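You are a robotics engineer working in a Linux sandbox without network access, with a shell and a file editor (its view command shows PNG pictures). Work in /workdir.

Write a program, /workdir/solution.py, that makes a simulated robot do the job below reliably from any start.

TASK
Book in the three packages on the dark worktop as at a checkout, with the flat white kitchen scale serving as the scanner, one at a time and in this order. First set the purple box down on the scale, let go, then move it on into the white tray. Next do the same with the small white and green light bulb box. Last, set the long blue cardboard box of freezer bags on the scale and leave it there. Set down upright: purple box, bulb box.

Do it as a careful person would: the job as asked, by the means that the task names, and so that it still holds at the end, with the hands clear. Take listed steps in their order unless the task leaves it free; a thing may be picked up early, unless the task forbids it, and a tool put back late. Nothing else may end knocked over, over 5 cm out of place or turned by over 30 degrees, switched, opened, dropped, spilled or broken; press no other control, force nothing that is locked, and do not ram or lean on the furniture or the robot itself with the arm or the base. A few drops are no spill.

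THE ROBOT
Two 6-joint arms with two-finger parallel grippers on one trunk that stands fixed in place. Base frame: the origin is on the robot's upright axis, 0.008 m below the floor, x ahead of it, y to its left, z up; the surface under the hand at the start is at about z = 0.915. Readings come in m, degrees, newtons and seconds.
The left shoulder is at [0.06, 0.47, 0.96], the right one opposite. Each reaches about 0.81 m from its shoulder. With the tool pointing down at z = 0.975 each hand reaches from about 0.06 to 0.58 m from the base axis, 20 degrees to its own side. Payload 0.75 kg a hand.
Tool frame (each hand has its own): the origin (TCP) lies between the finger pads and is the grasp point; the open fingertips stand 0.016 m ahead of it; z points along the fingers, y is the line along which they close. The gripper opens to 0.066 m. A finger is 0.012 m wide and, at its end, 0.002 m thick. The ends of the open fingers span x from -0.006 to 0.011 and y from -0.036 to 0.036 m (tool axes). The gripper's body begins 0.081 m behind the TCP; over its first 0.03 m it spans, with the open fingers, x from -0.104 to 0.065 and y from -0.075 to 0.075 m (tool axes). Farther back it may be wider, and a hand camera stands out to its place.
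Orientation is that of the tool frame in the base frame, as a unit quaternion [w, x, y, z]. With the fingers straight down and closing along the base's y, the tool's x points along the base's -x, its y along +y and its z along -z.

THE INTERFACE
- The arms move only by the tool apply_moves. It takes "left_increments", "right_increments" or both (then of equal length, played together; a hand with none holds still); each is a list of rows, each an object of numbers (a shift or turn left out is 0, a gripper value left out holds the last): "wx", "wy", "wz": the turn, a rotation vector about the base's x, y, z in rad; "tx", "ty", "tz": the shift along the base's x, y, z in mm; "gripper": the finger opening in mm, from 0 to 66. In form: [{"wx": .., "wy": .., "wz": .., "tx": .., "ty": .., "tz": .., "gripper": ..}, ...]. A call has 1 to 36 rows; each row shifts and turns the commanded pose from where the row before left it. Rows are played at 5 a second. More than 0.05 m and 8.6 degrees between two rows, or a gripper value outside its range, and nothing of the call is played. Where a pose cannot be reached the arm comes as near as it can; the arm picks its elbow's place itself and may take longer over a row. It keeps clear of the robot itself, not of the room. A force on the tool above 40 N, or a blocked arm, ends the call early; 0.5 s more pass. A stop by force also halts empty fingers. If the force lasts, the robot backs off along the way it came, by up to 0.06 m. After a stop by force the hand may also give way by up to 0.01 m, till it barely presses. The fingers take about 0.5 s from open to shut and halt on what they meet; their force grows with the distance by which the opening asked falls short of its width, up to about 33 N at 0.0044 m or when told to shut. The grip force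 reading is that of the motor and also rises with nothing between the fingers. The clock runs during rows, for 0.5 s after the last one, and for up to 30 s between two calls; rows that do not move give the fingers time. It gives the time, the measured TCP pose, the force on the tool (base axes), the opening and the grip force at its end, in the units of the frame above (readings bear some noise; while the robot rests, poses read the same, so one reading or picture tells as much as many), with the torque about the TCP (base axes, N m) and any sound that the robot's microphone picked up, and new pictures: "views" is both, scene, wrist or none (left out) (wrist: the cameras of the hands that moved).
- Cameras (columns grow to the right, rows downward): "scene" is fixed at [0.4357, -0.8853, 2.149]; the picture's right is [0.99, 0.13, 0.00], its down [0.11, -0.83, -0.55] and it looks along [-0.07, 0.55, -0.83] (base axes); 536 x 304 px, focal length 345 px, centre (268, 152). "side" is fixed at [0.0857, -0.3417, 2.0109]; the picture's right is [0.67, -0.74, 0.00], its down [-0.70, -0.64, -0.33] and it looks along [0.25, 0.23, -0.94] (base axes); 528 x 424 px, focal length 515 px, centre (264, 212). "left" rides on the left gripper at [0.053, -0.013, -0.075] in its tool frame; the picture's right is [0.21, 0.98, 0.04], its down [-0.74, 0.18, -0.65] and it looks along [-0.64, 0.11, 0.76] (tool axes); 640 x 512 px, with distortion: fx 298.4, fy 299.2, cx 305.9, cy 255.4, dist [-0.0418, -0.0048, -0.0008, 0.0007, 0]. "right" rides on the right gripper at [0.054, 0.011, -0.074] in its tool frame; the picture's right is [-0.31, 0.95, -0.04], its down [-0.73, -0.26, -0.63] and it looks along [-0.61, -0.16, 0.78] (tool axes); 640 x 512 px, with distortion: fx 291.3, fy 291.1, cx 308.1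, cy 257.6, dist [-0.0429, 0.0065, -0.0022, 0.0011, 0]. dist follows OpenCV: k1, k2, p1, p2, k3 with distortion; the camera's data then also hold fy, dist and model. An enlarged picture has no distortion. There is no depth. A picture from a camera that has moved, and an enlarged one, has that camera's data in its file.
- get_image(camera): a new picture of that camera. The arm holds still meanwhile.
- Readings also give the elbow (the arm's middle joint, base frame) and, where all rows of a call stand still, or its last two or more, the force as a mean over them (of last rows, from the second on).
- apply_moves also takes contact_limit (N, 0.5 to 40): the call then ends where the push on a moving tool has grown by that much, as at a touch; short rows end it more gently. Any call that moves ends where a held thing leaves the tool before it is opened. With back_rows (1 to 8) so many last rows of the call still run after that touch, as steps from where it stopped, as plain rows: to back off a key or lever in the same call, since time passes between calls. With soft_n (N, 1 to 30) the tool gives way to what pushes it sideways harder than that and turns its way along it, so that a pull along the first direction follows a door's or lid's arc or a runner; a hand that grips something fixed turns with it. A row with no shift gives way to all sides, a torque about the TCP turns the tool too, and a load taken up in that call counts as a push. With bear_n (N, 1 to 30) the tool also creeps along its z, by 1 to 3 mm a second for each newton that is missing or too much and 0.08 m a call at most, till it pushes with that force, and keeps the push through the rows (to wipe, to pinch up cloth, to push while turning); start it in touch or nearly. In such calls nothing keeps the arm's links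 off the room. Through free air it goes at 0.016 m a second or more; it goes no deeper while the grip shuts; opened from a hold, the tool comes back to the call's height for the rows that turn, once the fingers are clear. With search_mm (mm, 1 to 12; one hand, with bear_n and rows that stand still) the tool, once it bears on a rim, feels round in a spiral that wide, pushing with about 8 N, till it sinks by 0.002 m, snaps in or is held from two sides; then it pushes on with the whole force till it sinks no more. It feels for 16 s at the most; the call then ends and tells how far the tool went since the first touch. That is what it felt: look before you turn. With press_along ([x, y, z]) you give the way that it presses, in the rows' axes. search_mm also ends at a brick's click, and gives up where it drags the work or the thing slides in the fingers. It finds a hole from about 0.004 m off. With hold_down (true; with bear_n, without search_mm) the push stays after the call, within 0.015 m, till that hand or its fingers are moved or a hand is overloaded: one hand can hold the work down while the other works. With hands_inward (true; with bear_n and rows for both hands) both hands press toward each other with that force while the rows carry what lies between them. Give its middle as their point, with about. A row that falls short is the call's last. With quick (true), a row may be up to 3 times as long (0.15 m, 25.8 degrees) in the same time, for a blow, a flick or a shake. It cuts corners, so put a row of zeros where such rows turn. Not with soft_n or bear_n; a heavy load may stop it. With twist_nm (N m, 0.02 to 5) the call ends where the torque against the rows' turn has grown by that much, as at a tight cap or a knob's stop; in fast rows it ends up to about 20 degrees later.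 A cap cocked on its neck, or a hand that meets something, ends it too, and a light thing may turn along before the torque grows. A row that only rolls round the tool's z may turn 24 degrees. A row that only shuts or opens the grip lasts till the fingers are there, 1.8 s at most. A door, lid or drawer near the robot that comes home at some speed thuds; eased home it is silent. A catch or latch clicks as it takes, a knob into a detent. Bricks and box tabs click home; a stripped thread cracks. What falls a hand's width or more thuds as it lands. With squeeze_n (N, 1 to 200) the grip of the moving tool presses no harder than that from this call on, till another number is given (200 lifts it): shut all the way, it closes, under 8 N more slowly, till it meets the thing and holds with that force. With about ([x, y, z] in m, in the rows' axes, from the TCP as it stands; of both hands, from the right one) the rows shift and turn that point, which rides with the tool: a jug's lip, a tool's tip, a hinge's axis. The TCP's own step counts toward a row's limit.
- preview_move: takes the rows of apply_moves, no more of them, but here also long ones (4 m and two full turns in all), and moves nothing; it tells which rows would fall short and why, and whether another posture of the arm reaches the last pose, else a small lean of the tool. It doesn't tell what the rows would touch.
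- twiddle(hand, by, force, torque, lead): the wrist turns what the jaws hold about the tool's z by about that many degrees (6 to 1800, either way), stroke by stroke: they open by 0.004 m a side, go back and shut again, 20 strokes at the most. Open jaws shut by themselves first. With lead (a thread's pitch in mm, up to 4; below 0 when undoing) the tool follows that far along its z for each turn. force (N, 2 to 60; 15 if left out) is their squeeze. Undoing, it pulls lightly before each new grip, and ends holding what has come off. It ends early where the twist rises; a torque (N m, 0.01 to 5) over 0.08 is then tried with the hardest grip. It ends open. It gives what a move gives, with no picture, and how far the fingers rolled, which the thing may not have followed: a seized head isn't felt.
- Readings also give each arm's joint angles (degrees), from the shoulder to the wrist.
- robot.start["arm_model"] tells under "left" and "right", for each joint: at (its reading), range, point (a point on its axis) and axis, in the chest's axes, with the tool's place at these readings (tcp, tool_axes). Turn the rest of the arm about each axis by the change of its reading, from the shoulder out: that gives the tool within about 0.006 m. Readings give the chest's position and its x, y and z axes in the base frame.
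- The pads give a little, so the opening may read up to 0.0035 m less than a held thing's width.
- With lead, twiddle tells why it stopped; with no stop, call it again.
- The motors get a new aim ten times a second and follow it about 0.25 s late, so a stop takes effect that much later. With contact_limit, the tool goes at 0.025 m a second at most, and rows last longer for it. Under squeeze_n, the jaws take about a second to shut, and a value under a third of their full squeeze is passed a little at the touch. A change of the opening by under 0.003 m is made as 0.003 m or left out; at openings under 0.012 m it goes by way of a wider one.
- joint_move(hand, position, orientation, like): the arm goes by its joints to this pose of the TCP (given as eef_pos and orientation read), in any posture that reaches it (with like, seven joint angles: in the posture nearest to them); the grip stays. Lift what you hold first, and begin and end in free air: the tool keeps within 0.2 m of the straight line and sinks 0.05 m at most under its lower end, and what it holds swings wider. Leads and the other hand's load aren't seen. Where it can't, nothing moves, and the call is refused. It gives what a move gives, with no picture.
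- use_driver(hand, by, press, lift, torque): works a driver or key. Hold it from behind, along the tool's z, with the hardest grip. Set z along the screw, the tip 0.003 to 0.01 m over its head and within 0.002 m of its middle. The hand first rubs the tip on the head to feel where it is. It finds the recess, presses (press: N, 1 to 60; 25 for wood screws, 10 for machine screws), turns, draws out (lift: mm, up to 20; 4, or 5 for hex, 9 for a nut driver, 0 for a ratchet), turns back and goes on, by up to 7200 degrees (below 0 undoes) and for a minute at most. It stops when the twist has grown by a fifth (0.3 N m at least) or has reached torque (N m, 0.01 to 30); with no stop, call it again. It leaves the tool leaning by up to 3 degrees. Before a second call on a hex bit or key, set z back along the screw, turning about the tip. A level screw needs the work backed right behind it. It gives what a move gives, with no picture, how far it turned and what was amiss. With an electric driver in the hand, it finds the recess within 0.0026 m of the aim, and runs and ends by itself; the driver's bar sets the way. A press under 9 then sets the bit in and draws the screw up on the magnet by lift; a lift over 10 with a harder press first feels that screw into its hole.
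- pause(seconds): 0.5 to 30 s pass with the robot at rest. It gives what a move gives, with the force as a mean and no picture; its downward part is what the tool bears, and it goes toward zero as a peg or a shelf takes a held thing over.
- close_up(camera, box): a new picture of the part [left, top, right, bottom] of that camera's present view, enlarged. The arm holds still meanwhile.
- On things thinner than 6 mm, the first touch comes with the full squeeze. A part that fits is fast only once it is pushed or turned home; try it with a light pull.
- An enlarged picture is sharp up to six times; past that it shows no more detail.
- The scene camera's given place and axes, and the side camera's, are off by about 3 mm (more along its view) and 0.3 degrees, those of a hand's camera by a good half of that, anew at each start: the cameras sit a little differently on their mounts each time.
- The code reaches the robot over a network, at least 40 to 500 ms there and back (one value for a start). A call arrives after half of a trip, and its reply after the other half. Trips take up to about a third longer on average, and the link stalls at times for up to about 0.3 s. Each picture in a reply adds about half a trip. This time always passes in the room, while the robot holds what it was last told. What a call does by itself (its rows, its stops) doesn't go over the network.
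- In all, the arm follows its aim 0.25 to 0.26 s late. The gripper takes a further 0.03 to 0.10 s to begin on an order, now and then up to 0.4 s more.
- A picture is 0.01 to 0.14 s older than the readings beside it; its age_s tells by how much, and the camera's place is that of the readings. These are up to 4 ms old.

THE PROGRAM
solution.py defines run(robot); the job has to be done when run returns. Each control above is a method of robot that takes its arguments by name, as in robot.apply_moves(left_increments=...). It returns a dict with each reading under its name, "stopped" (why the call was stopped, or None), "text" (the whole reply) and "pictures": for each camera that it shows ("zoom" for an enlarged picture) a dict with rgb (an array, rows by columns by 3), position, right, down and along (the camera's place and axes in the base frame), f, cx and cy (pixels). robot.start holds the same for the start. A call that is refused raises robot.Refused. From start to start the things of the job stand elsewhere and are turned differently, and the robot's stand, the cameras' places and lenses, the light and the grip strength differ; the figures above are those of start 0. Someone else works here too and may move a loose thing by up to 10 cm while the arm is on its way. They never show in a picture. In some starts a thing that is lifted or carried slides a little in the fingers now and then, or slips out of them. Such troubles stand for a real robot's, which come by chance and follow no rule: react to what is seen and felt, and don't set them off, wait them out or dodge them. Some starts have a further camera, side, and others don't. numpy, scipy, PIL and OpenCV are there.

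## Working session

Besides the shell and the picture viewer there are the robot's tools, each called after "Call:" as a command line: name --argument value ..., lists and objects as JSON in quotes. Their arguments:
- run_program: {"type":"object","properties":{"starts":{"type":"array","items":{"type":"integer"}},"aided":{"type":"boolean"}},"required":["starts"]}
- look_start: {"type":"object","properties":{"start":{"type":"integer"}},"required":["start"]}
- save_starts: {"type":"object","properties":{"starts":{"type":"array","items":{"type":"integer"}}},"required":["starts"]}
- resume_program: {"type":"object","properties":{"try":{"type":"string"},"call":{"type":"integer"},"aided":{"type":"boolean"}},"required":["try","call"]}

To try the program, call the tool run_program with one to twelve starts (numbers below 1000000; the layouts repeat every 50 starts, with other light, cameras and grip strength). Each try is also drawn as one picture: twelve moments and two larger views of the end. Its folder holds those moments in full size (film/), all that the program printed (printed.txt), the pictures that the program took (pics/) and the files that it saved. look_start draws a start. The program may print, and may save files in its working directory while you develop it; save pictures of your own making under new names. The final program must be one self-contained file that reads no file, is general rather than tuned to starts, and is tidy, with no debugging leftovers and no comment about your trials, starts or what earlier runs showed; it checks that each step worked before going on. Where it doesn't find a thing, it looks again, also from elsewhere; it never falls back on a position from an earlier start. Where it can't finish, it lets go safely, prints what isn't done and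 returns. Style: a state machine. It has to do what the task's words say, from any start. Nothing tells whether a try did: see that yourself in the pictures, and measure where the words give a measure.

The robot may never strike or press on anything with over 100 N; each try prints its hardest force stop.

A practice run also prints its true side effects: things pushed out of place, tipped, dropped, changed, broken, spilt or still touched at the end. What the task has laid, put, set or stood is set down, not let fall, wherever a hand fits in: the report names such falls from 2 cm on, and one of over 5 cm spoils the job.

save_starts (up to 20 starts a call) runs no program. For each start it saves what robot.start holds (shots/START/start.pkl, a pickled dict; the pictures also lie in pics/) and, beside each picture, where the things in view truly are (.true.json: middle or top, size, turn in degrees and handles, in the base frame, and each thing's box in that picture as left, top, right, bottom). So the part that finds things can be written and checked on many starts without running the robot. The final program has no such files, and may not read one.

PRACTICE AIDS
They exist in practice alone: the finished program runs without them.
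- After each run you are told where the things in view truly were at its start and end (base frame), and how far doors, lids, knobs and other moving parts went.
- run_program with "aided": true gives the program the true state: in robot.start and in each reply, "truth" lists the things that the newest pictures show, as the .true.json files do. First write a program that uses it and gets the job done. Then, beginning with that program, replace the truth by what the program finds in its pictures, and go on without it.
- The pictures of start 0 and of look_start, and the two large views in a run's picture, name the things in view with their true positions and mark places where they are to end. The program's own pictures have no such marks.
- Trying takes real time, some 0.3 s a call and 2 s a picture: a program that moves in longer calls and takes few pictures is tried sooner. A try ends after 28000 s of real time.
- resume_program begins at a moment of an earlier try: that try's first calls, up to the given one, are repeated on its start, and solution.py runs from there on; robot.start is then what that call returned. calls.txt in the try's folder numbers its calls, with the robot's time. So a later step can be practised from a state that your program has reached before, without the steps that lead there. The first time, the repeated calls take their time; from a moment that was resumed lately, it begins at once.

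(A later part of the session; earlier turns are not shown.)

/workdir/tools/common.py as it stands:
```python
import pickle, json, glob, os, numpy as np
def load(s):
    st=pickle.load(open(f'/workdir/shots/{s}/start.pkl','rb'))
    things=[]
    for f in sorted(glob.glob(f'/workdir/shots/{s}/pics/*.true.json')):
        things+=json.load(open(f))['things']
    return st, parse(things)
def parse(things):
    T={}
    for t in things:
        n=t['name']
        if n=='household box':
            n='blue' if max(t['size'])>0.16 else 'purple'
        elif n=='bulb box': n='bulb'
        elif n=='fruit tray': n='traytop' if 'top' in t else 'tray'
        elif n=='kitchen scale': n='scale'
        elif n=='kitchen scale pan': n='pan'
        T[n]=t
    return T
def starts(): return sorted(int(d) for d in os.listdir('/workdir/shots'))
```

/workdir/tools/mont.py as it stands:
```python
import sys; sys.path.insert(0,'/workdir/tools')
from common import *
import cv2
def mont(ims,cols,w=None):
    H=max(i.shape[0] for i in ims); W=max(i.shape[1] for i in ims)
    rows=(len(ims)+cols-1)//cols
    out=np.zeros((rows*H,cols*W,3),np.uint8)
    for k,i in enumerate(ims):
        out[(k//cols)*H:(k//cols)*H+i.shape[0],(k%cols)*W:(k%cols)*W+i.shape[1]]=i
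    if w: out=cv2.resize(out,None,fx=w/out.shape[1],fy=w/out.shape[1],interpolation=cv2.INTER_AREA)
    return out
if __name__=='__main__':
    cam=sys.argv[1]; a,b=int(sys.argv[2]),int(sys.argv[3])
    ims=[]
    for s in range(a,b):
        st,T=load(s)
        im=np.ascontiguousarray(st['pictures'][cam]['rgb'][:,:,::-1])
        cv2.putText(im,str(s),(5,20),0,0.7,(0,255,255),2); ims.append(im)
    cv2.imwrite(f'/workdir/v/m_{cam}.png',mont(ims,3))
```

View /workdir/runs/003_start0/film.png

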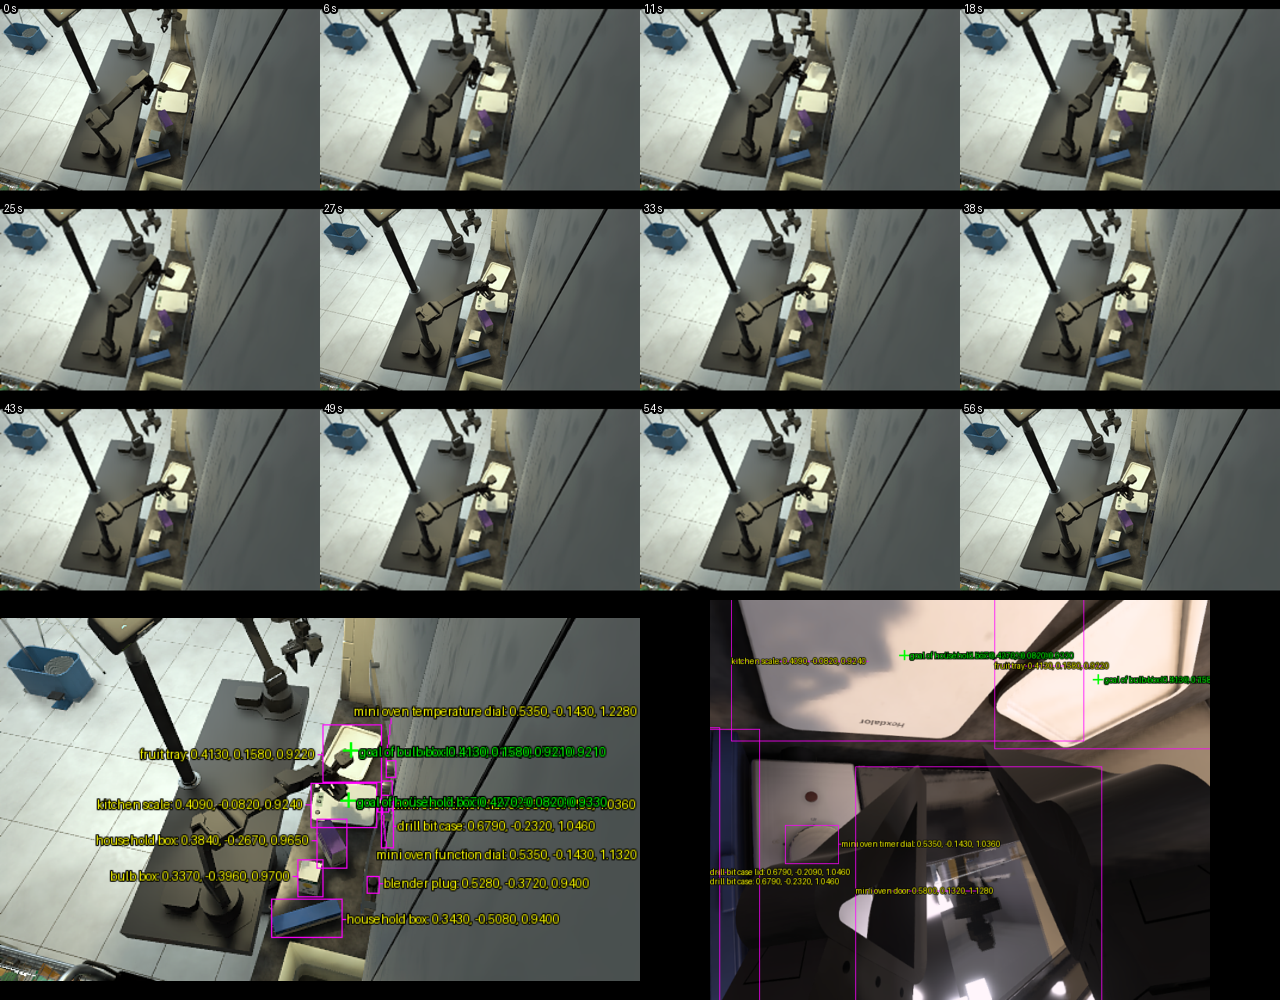

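```bash
cd /workdir; python3 -c "
import pickle
L=pickle.load(open('runs/003_start0/log.pkl','rb'))
base=set(L[0][2])
for i,(h,c,r) in enumerate(L[:12]):
    print(i,h,{k:v for k,v in r.items() if k not in base})
print(base)
"; python3 -c "
import sys; sys.path.insert(0,'tools')
from mont import *
d='runs/003_start0/pics/'
cv2.imwrite('v/a.png',mont([cv2.imread(d+f+'.png') for f in ['002_left','007_left','012_left','016_right','054_right','051_zoom','049_zoom','050_zoom','052_zoom']],3))
"
```

```text
0 right {}
1 left {"left joints allow a turn about the tool's z of": [120.0, -220.0]}
2 right {'left_mean force': [-8.9, 7.94, -10.39], 'right_mean force': [-11.74, -17.25, -18.96]}
3 right {'left_mean force': [-8.87, 7.93, -10.26], 'right_mean force': [-11.89, -16.88, -19.34]}
4 right {'right hand out of reach, approached as far as the arm can': 'row 12 (row 12: joint 5 at its end (1 is at the shoulder); short by 0.003 m and 3.0 degrees)'}
5 right {}
6 right {'right hand out of reach, approached as far as the arm can': 'row 13 (row 13: joint 5 at its end (1 is at the shoulder); short by 0.002 m and 3.0 degrees)'}
7 right {}
8 left {"left joints allow a turn about the tool's z of": [170.0, -180.0]}
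9 right {}
10 right {}
11 right {}
{'right_joint angles', 'chest axes', 'left_moment', 'right_contact_force', 'left_finger_force', 'chest position', 'left_joint angles', 'time_s', 'left_orientation', 'left_eef_pos', "right joints allow a turn about the tool's z of", 'stopped', 'right_finger_gap', 'text', 'left_elbow', 'left_finger_gap', 'right_elbow', 'truth', 'right_orientation', 'right_eef_pos', 'right_moment', 'right_finger_force', 'left_contact_force'}
```

View /workdir/v/a.png

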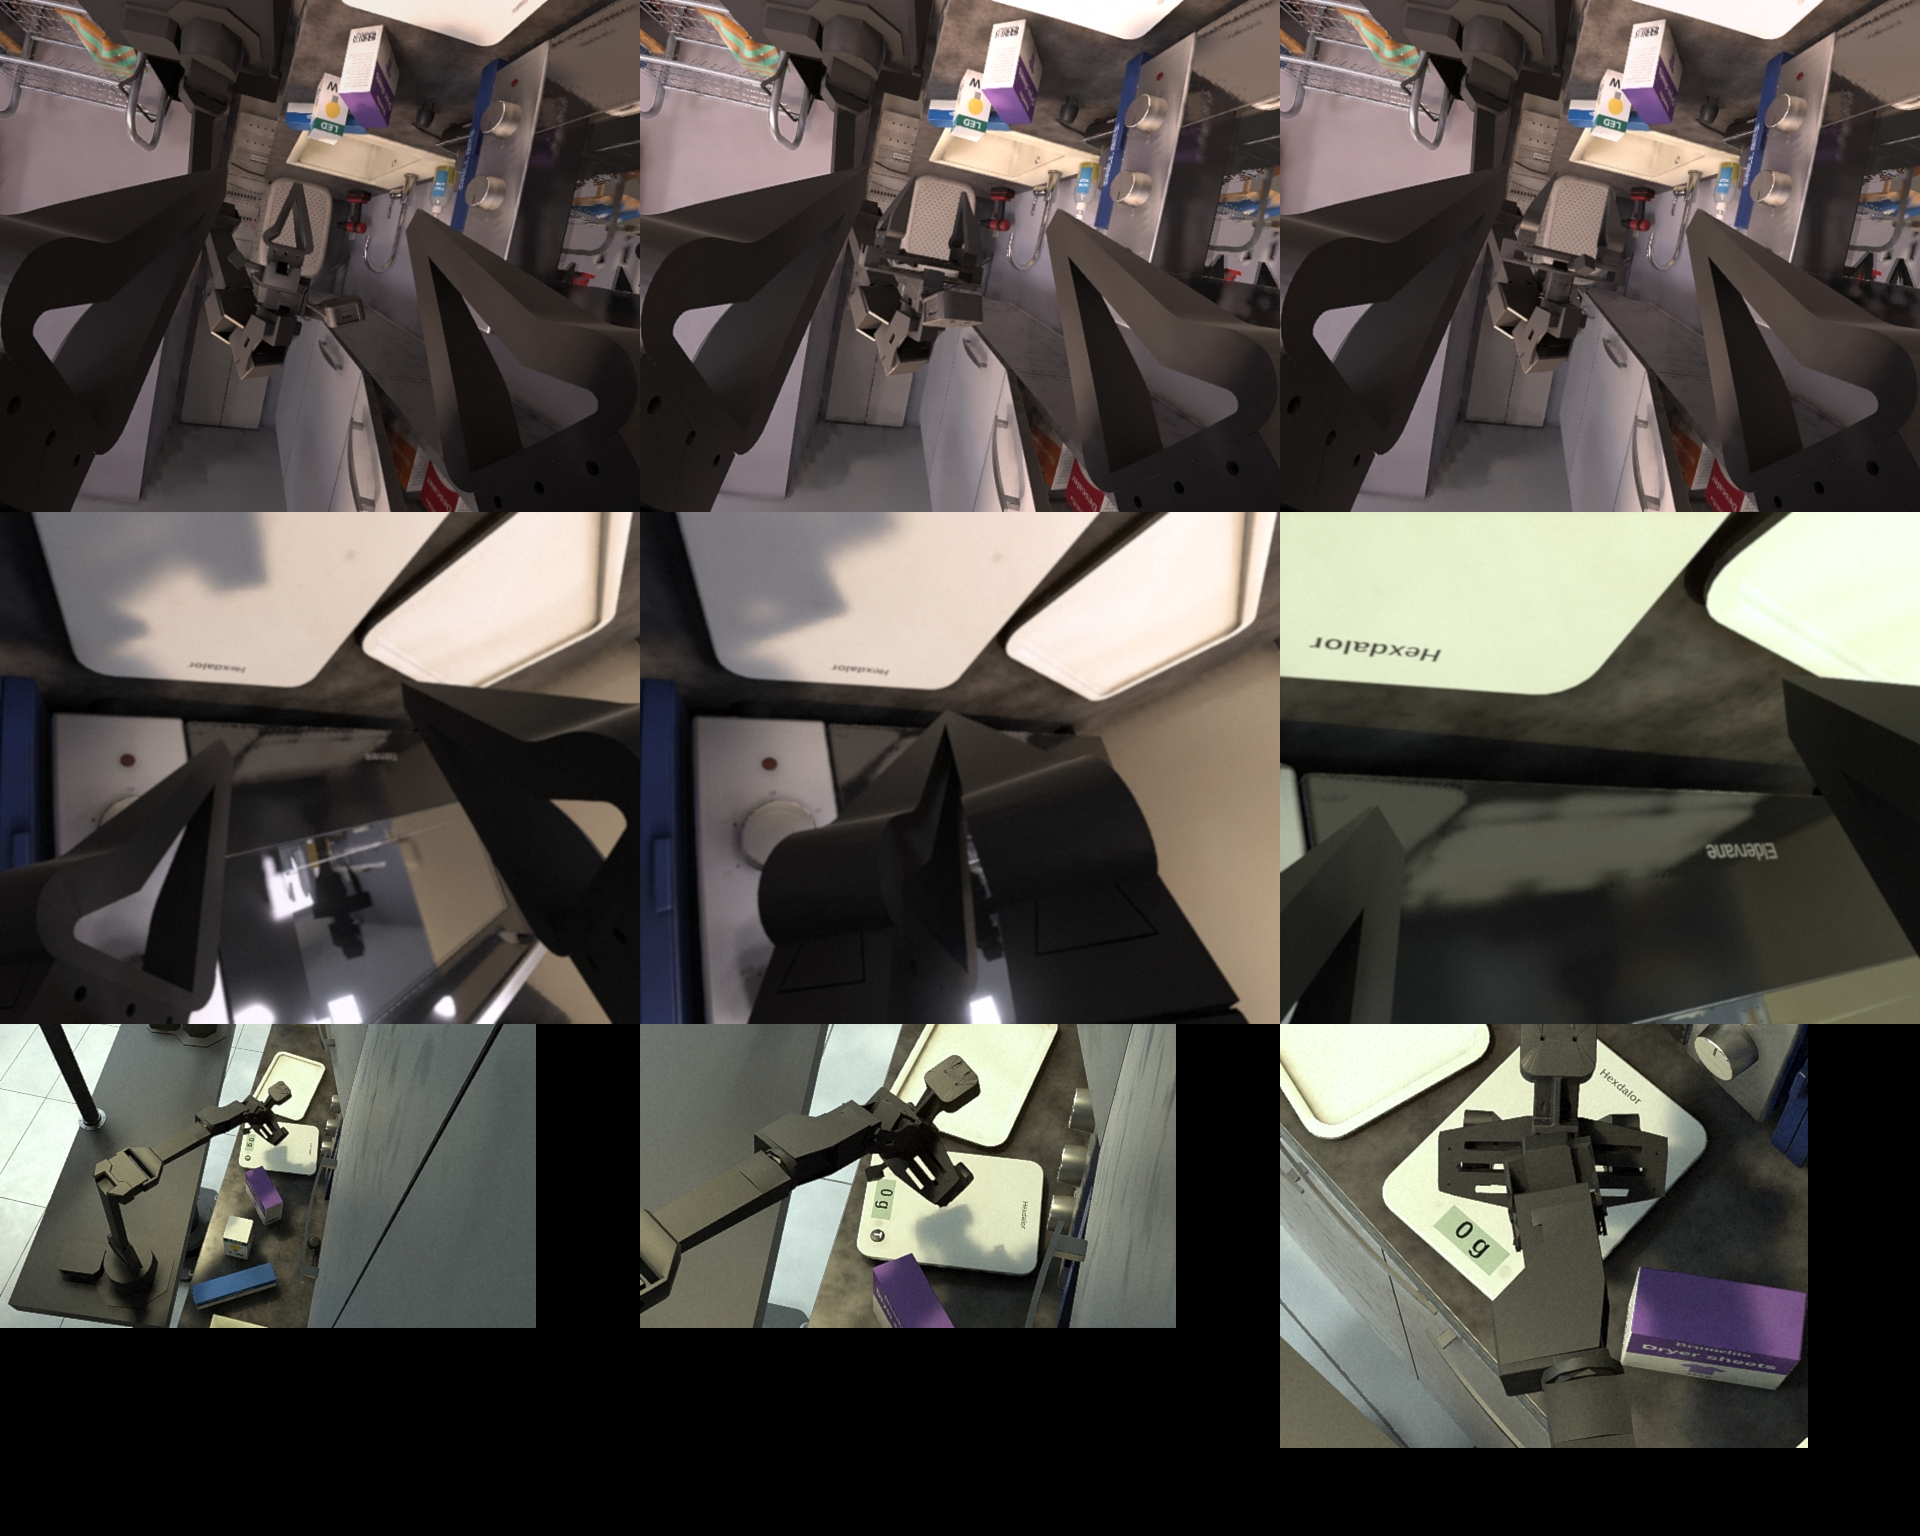

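```bash
cd /workdir; mkdir -p src; cat > src/exp_base.py <<'E'
import numpy as np, pickle, time
from scipy.spatial.transform import Rotation as Ro
def toolR(heading,tilt,roll=0):
    return Ro.from_euler('z',heading,degrees=True).as_matrix()@Ro.from_euler('y',-tilt,degrees=True).as_matrix()@np.diag([-1.,1,-1])@Ro.from_euler('z',roll,degrees=True).as_matrix()
SH={'left':np.array([0.06,0.47,0.96]),'right':np.array([0.06,-0.47,0.96])}
L1,L2,L3=0.3058,0.30,0.1997
def ik(h,p,R):
    w=p-L3*R[:,2]-SH[h]; az=np.arctan2(w[1],w[0]); r=np.hypot(w[0],w[1]); d=np.linalg.norm(w)
    if d>0.6: return None
    bend=np.arccos((d*d-L1*L1-L2*L2)/(2*L1*L2)); lean=np.arctan2(r,w[2])-np.arctan2(L2*np.sin(bend),L1+L2*np.cos(bend))
    F=Ro.from_euler('ZY',[az,lean+bend]).as_matrix()
    return np.r_[az,lean,bend,Ro.from_matrix(F.T@R).as_euler('ZYZ')]
def fk(h,q):
    U=Ro.from_euler('ZY',q[:2]).as_matrix(); F=Ro.from_euler('ZY',[q[0],q[1]+q[2]]).as_matrix(); R=F@Ro.from_euler('ZYZ',q[3:]).as_matrix()
    return SH[h]+L1*U[:,2]+L2*F[:,2]+L3*R[:,2],R
def okq(q): return q is not None and np.degrees(q[4])<120 and abs(q[3])<2.9 and abs(q[5])<2.9 and q[4]>0.15
def parse(things):
    T={}
    for t in things:
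        n=t['name']
        if n=='household box': n='blue' if max(t['size'])>0.16 else 'purple'
        elif n=='bulb box': n='bulb'
        elif n=='fruit tray': n='traytop' if 'top' in t else 'tray'
        elif n=='kitchen scale': n='scale'
        elif n=='kitchen scale pan': n='pan'
        T[n]=t
    return T
class X:
    def __init__(s,robot):
        s.robot=robot; s.log=[]; s.r=st=robot.start; s.T=parse(st.get('truth',[]))
        s.cmd={h:s.pose(h) for h in('left','right')}
    def pose(s,h): return np.array(s.r[h+'_eef_pos']),Ro.from_quat(s.r[h+'_orientation'],scalar_first=True).as_matrix()
    def play(s,h,poses,g=None,tag='',**kw):
        rows=[]; p0,R0=s.cmd[h]
        for p,R in poses:
            row=dict(zip(('tx','ty','tz','wx','wy','wz'),map(float,np.r_[(p-p0)*1000,Ro.from_matrix(R@R0.T).as_rotvec()])))
            if g is not None: row['gripper']=g
            rows.append(row); p0,R0=p,R
        for i in range(0,len(rows),36): r=s.r=s.robot.apply_moves(**{h+'_increments':rows[i:i+36]},**kw)
        s.cmd[h]=(p,R); pm,Rm=s.pose(h)
        print(tag,h,'t',r['time_s'],'at',pm,'err',np.round((pm-p)*1000,1),np.round(Ro.from_matrix(Rm@R.T).as_rotvec(degrees=True),1),'F',r[h+'_contact_force'],'gap',r[h+'_finger_gap'],r[h+'_finger_force'],r['stopped'],{k:v for k,v in r.items() if 'reach' in k or 'sound' in k})
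        s.log.append(dict(tag=tag,h=h,cmd=s.cmd[h],r={k:v for k,v in r.items() if k!='pictures'}))
        return r
    def line(s,h,p,R,step=0.02,rest=0,**kw):
        p=np.array(p,float); p0,R0=s.cmd[h]; w=Ro.from_matrix(R@R0.T).as_rotvec()
        n=int(max(1,np.ceil(np.linalg.norm(p-p0)/step),np.ceil(np.degrees(np.linalg.norm(w))/6)))
        return s.play(h,[(p0+(p-p0)*t,Ro.from_rotvec(w*t).as_matrix()@R0) for t in list(np.arange(1,n+1)/n)+[1]*rest],**kw)
    def joint(s,h,p,R,**kw):
        q0=ik(h,*s.cmd[h]); q1=ik(h,np.array(p,float),R)
        if not okq(q1): print('unreachable',h,p,q1); return None
        P=[fk(h,q0+(q1-q0)*t) for t in np.linspace(0,1,21)]
        n=int(np.ceil(20*max(max(np.linalg.norm(a[0]-b[0])/0.04,Ro.from_matrix(a[1]@b[1].T).magnitude()/0.13) for a,b in zip(P,P[1:]))))+1
        return s.play(h,[fk(h,q0+(q1-q0)*t) for t in list(np.arange(1,n+1)/n)+[1,1]],**kw)
    def snap(s,cam,tag='',box=None):
        r=s.robot.get_image(camera=cam) if box is None else s.robot.close_up(camera=cam,box=box)
        s.T.update(parse(r.get('truth',[])))
        pic=list(r['pictures'].values())[0]
        s.log.append(dict(tag=tag,cam=cam,pic=pic,truth=dict(s.T),r={k:v for k,v in s.r.items() if k!='pictures'}))
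    def zoom(s,cam,c,rad,tag=''):
        p=s.robot.start['pictures'][cam]; d=np.array(c)-p['position']; z=d@p['along']
        u=p['cx']+p['f']*(d@p['right'])/z; v=p['cy']+p['f']*(d@p['down'])/z; k=p['f']*rad/z; H,W=p['rgb'].shape[:2]
        s.snap(cam,tag,[int(max(0,u-k)),int(max(0,v-k)),int(min(W,u+k)),int(min(H,v+k))])
    def save(s): pickle.dump(s.log,open('log.pkl','wb'))
E
cat src/exp_base.py > solution.py; cat >> solution.py <<'E'
def run(robot):
    x=X(robot)
    print(np.degrees(ik('right',*x.pose('right'))),robot.start['right_joint angles'])
    print(np.degrees(ik('left',*x.pose('left'))),robot.start['left_joint angles'])
    x.joint('left',[0.15,0.27,1.12],toolR(-65,10))
    x.joint('right',[0.33,-0.05,1.15],toolR(60,60))
    x.joint('right',[0.44,0.09,1.12],toolR(80,90)); x.zoom('side',[0.43,0.0,1.12],0.13,'yz')
    x.joint('right',[0.44,0.09,1.12],toolR(80,90,90)); x.zoom('side',[0.43,0.0,1.12],0.13,'xz')
    x.joint('right',[0.44,0.09,1.12],toolR(80,90,-90)); x.zoom('side',[0.43,0.0,1.12],0.13,'xz2')
    x.joint('right',[0.44,0.09,1.15],toolR(80,90,0),g=45); x.zoom('side',[0.43,0.0,1.15],0.13,'yz2')
    x.save()
E
```

```text
(no output)
```

Call:
run_program --starts '[8]' --aided true

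```text
start 8: the program ran to its end; ended at 29 s after 11 calls; force stops 0; side effects: none; picture: runs/004_start8/film.png
truly, at the start (base frame, m): household box middle [0.368, -0.126, 0.958], turned -175.0 degrees; kitchen scale pan top [0.449, 0.041, 0.926], turned -93.0 degrees; fruit tray top [0.41, 0.286, 0.914], turned -93.0 degrees; bulb box middle [0.464, -0.246, 0.963], turned 179.0 degrees; household box middle [0.473, -0.385, 0.933], turned 165.0 degrees; kitchen scale tare button middle [0.342, -0.008, 0.927], slid to -0.0 (shut 0.0, open 0.002); kitchen scale middle [0.431, 0.042, 0.917], turned -93.0 degrees; fruit tray middle [0.41, 0.286, 0.915], turned -93.0 degrees; mini oven function dial middle [0.573, -0.005, 1.125], turned to 0.0 degrees (shut 0.0, open 140.0); mini oven timer dial middle [0.573, -0.005, 1.029], turned to 0.0 degrees (shut 0.0, open 240.0); mini oven temperature dial middle [0.573, -0.005, 1.22], turned to 0.0 degrees (shut 0.0, open 240.0); mini oven door middle [0.576, 0.274, 1.12], turned to 0.0 degrees (shut 0.0, open 86.0); blender plug middle [0.601, -0.208, 0.932], turned 10.0 degrees; worktop drawer middle [0.527, 0.144, 0.762], slid to 0.0 (shut 0.0, open 0.4)
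truly, at the end (base frame, m): household box middle [0.368, -0.126, 0.958], turned -175.0 degrees; kitchen scale pan top [0.449, 0.041, 0.926], turned -93.0 degrees; fruit tray top [0.41, 0.286, 0.914], turned -93.0 degrees; bulb box middle [0.464, -0.246, 0.963], turned 179.0 degrees; household box middle [0.473, -0.385, 0.933], turned 165.0 degrees; mini oven function dial middle [0.573, -0.005, 1.125], turned to 0.0 degrees (shut 0.0, open 140.0); mini oven temperature dial middle [0.573, -0.005, 1.22], turned to 0.0 degrees (shut 0.0, open 240.0); mini oven timer dial middle [0.573, -0.005, 1.029], turned to 0.0 degrees (shut 0.0, open 240.0); kitchen scale middle [0.431, 0.042, 0.917], turned -93.0 degrees; mini oven door middle [0.576, 0.274, 1.12], turned to 0.0 degrees (shut 0.0, open 86.0); kitchen scale tare button middle [0.342, -0.008, 0.927], slid to -0.0 (shut 0.0, open 0.002); fruit tray middle [0.41, 0.286, 0.915], turned -93.0 degrees; drill bit case lid middle [0.73, -0.052, 1.039], turned to 0.0 degrees (shut 0.0, open 100.0); mini oven rack middle [0.735, 0.284, 1.082], slid to 0.0 (shut 0.0, open 0.14); drill bit case middle [0.733, -0.075, 1.039], turned -86.0 degrees; worktop drawer middle [0.527, 0.144, 0.762], slid to 0.0 (shut 0.0, open 0.4)
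truly, parts that move: kitchen scale tare button slides from 0 (shut) to 2 (open) mm: -0 at the start, -0 to -0 on the way, -0 at the end; mini oven function dial turns from 0 (shut) to 140 (open) degrees: 0 at the start, 0 to 0 on the way, 0 at the end; mini oven timer dial turns from 0 (shut) to 240 (open) degrees: 0 at the start, 0 to 0 on the way, 0 at the end; mini oven temperature dial turns from 0 (shut) to 240 (open) degrees: 0 at the start, 0 to 0 on the way, 0 at the end; mini oven door turns from 0 (shut) to 86 (open) degrees: 0 at the start, 0 to 0 on the way, 0 at the end; worktop drawer slides from 0 (shut) to 400 (open) mm: 0 at the start, 0 to 0 on the way, 0 at the end; drill bit case lid turns from 0 (shut) to 100 (open) degrees: 0 at the start, 0 to 0 on the way, 0 at the end; blender speed dial turns from 0 (shut) to 120 (open) degrees: 0 at the start, 0 to 0 on the way, 0 at the end
[5.96493787e+01 2.09949449e+01 5.52403273e+01 4.88837643e-02
 1.04589684e+02 5.95467602e+01] [59.6, 9.7, 0.0, 66.6, 0.1, 104.5, 59.6]
[-5.96561254e+01  2.13341890e+01  5.47317386e+01 -8.16030671e-03
  1.04602196e+02 -5.97727281e+01] [59.6, 10.1, 0.0, 65.9, 0.1, 104.7, 59.6]
 left t 3.0 at [0.1514 0.2692 1.1242] err [ 1.4 -0.8  4.2] [0.2 1.2 0.2] F [6.3, -8.0, 9.4] gap 0.0659 0.1 None {}
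 right t 6.8 at [ 0.3306 -0.0466  1.1384] err [  0.6   3.4 -11.6] [-1.2  1.7  1. ] F [8.3, 13.3, 5.4] gap 0.0659 0.1 None {}
 right t 9.6 at [0.4378 0.0873 1.1147] err [-2.2 -2.7 -5.3] [-0.5  0.5  0.8] F [-13.9, -13.0, -0.3] gap 0.0659 0.1 None {}
 right t 13.6 at [0.4425 0.0891 1.1163] err [ 2.5 -0.9 -3.7] [ 0.2  0.3 -0.6] F [2.5, 0.8, 2.5] gap 0.0659 0.1 None {}
 right t 19.9 at [0.4394 0.0895 1.1113] err [-0.6 -0.5 -8.7] [-2.3  1.1  0.8] F [-10.9, -12.4, -2.3] gap 0.0659 0.0 None {}
 right t 29.2 at [0.4409 0.0921 1.1358] err [  0.9   2.1 -14.2] [-0.7  1.5  1.1] F [-3.6, -5.0, -2.1] gap 0.0449 0.1 None {}
```

```bash
cd /workdir; cat > tools/grip.py <<'E'
import sys; sys.path.insert(0,'tools')
from mont import *
from scipy.spatial.transform import Rotation as Ro
L=[e for e in pickle.load(open('runs/004_start8/log.pkl','rb')) if 'pic' in e]
ims=[]
for e in L:
    p=e['pic']; r=e['r']; t=np.array(r['right_eef_pos']); R=Ro.from_quat(r['right_orientation'],scalar_first=True).as_matrix()
    ax=1 if e['tag'][0]=='y' else 0
    a=np.arange(-0.12,0.12,0.0003); z=np.arange(-0.27,0.03,0.0003)
    Z,A=np.meshgrid(z,a); P=t+Z[...,None]*R[:,2]+A[...,None]*R[:,ax]-p['position']
    w=P@p['along']; u=p['cx']+p['f']*(P@p['right'])/w; v=p['cy']+p['f']*(P@p['down'])/w
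    im=cv2.remap(p['rgb'][:,:,::-1].copy(),u.astype('f4'),v.astype('f4'),cv2.INTER_CUBIC); im=(255*(im/255.)**0.6).astype('u1')
    for zz in range(-260,30,20):
        x=int((zz/1000+0.27)/0.0003); cv2.line(im,(x,0),(x,800),(0,255,255),1); cv2.putText(im,str(zz),(x,12),0,0.4,(0,0,255))
    for aa in range(-100,120,20):
        y=int((aa/1000+0.12)/0.0003); cv2.line(im,(0,y),(1000,y),(0,255,255),1); cv2.putText(im,str(aa),(0,y),0,0.4,(0,0,255))
    ims.append(im)
cv2.imwrite('v/a.png',mont(ims,2))
E
python3 tools/grip.py
```

```text
(no output)
```

View /workdir/v/a.png

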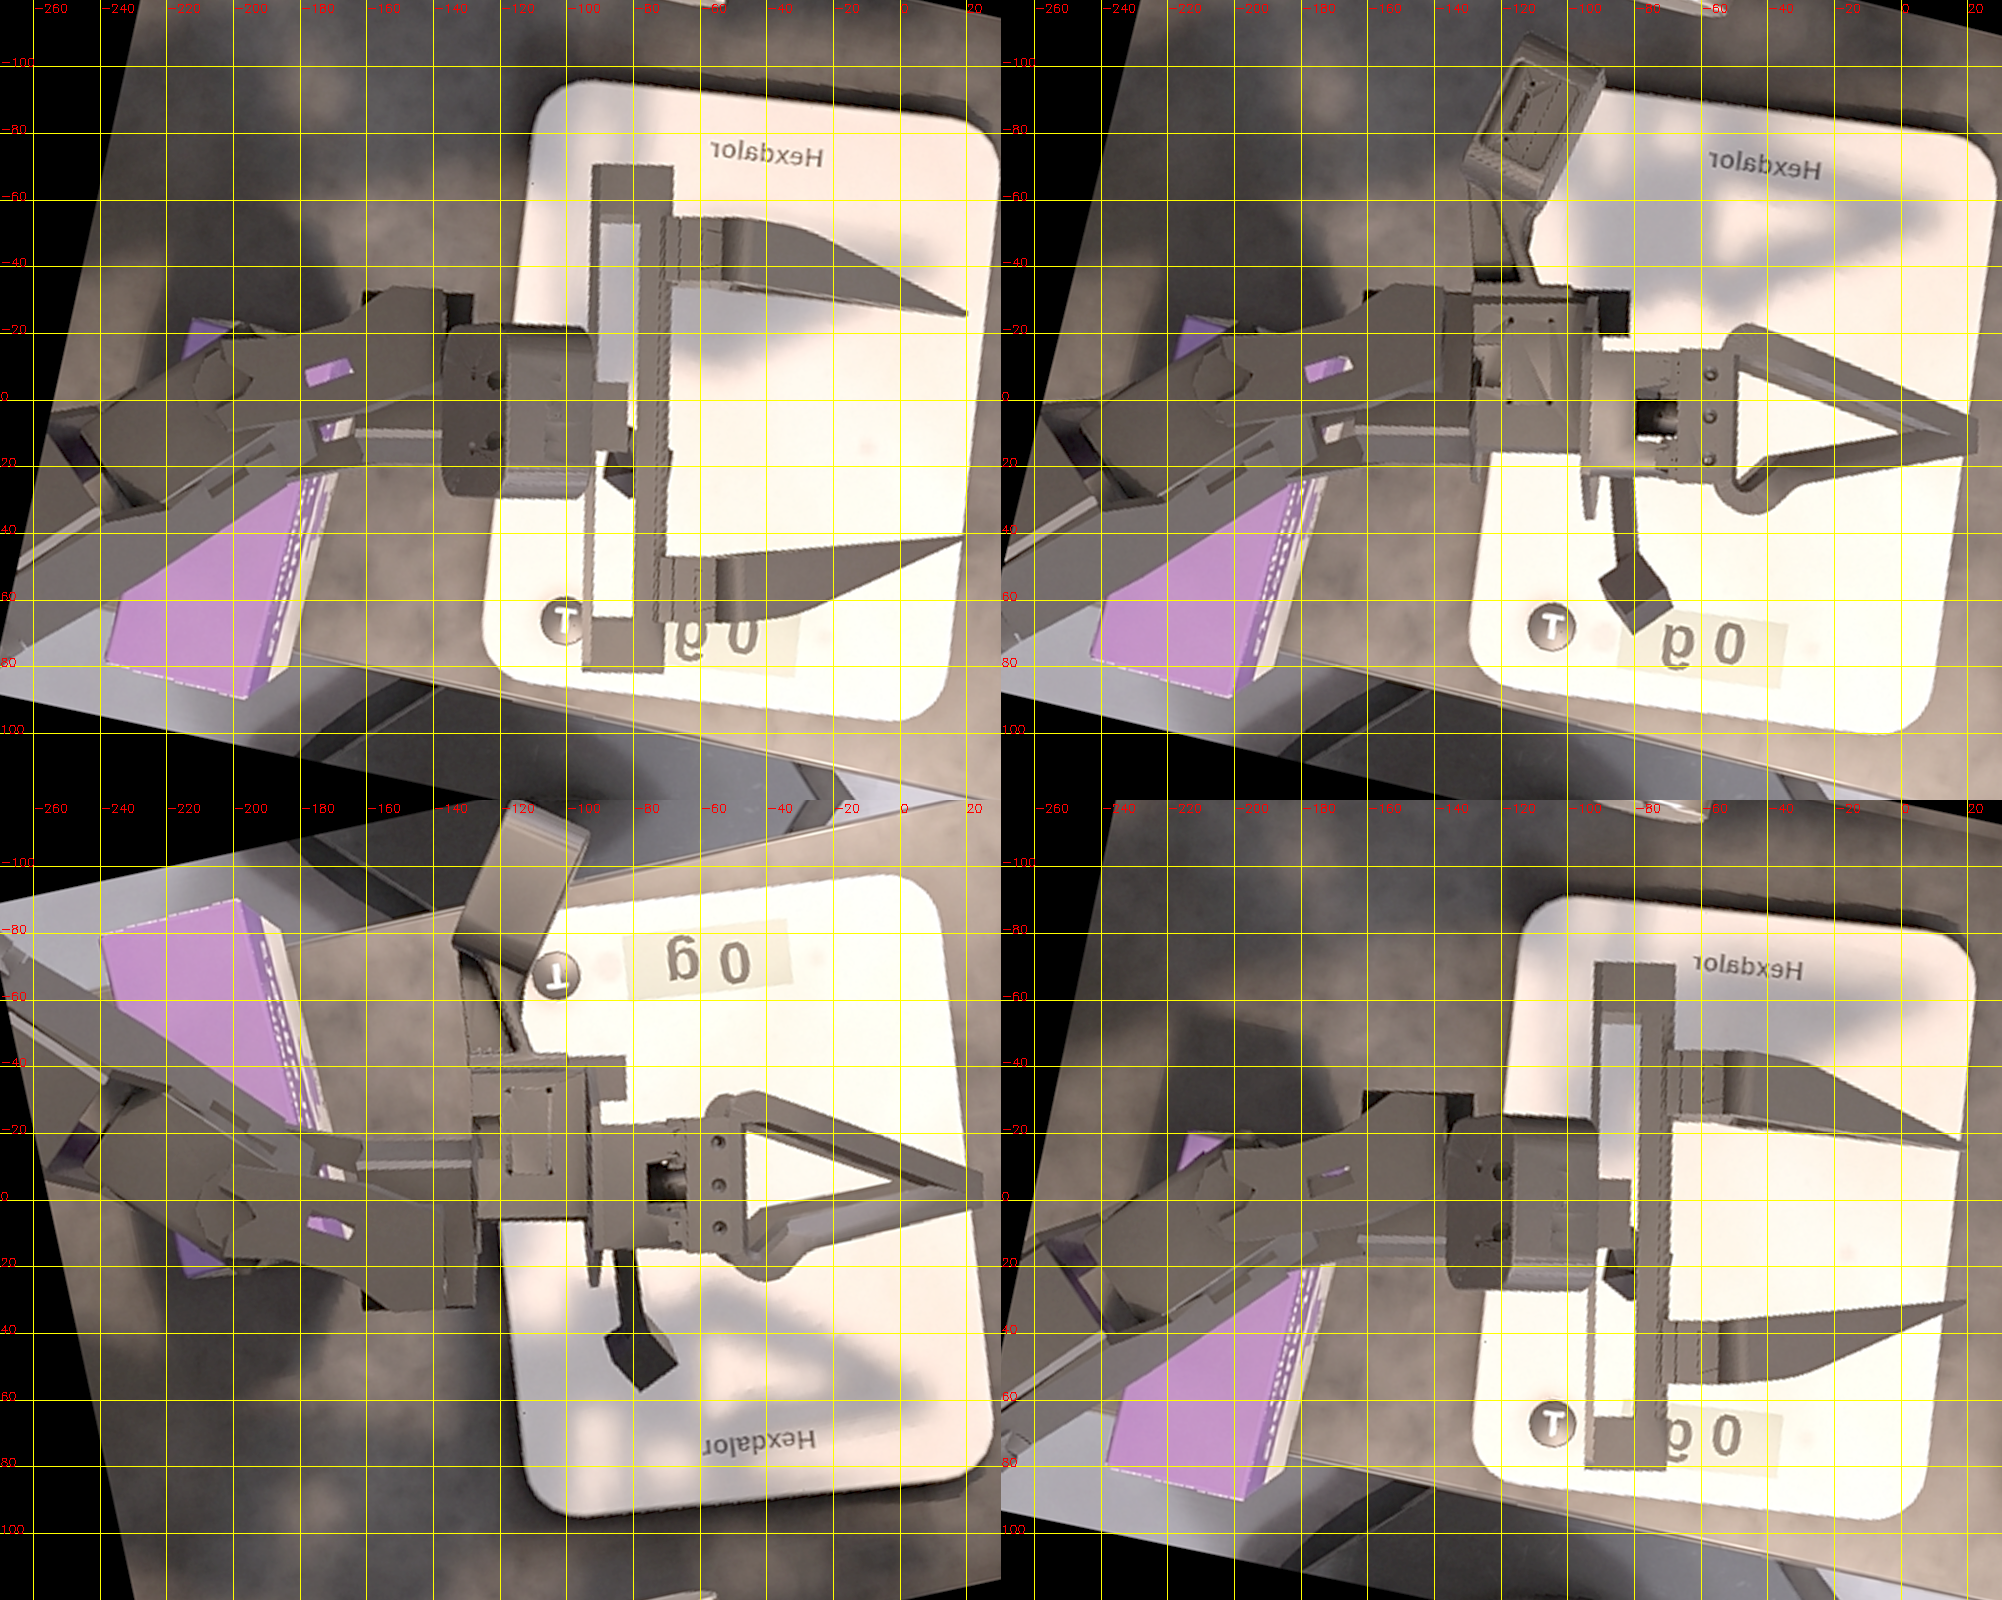

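```bash
cd /workdir; cat > tools/ortho.py <<'E'
import sys; sys.path.insert(0,'tools')
from mont import *
from scipy.spatial.transform import Rotation as Ro
acc=[]
for s in starts():
    st,T=load(s); d=T['mini oven timer dial']; a=np.arctan2(d['axis'][1],d['axis'][0]); o=np.array(d['centre'])-[0,0,.121]
    R=Ro.from_rotvec([0,0,a]).as_matrix(); p=st['pictures']['side']
    Y,X=np.meshgrid(np.arange(0.8,-0.7,-0.001),np.arange(0.3,-0.5,-0.001)); P=o+X[...,None]*R[:,0]+Y[...,None]*R[:,1]-p['position']
    w=P@p['along']; u=p['cx']+p['f']*(P@p['right'])/w; v=p['cy']+p['f']*(P@p['down'])/w
    acc.append(cv2.remap(p['rgb'][:,:,::-1].copy(),u.astype('f4'),v.astype('f4'),cv2.INTER_LINEAR))
im=np.median(acc,0).astype('u1'); im=(255*(im/255.)**0.7).astype('u1')
for y in range(800,-700,-100): cv2.line(im,(800-y,0),(800-y,800),(0,200,200),1); cv2.putText(im,str(y),(800-y,12),0,0.4,(0,0,255))
for x in range(300,-500,-100): cv2.line(im,(0,300-x),(1500,300-x),(0,200,200),1); cv2.putText(im,str(x),(0,300-x),0,0.4,(0,0,255))
cv2.imwrite('v/a.png',im)
E
python3 tools/ortho.py; python3 -c "
import sys; sys.path.insert(0,'tools')
from mont import *
ims=[]
for s in range(12,40):
    st,T=load(s)
    im=np.ascontiguousarray(st['pictures']['scene']['rgb'][:,:,::-1])
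    cv2.putText(im,str(s),(5,20),0,0.7,(0,255,255),2); ims.append(im)
cv2.imwrite('v/b.png',mont(ims,4,2000))
"
```

```text
(no output)
```

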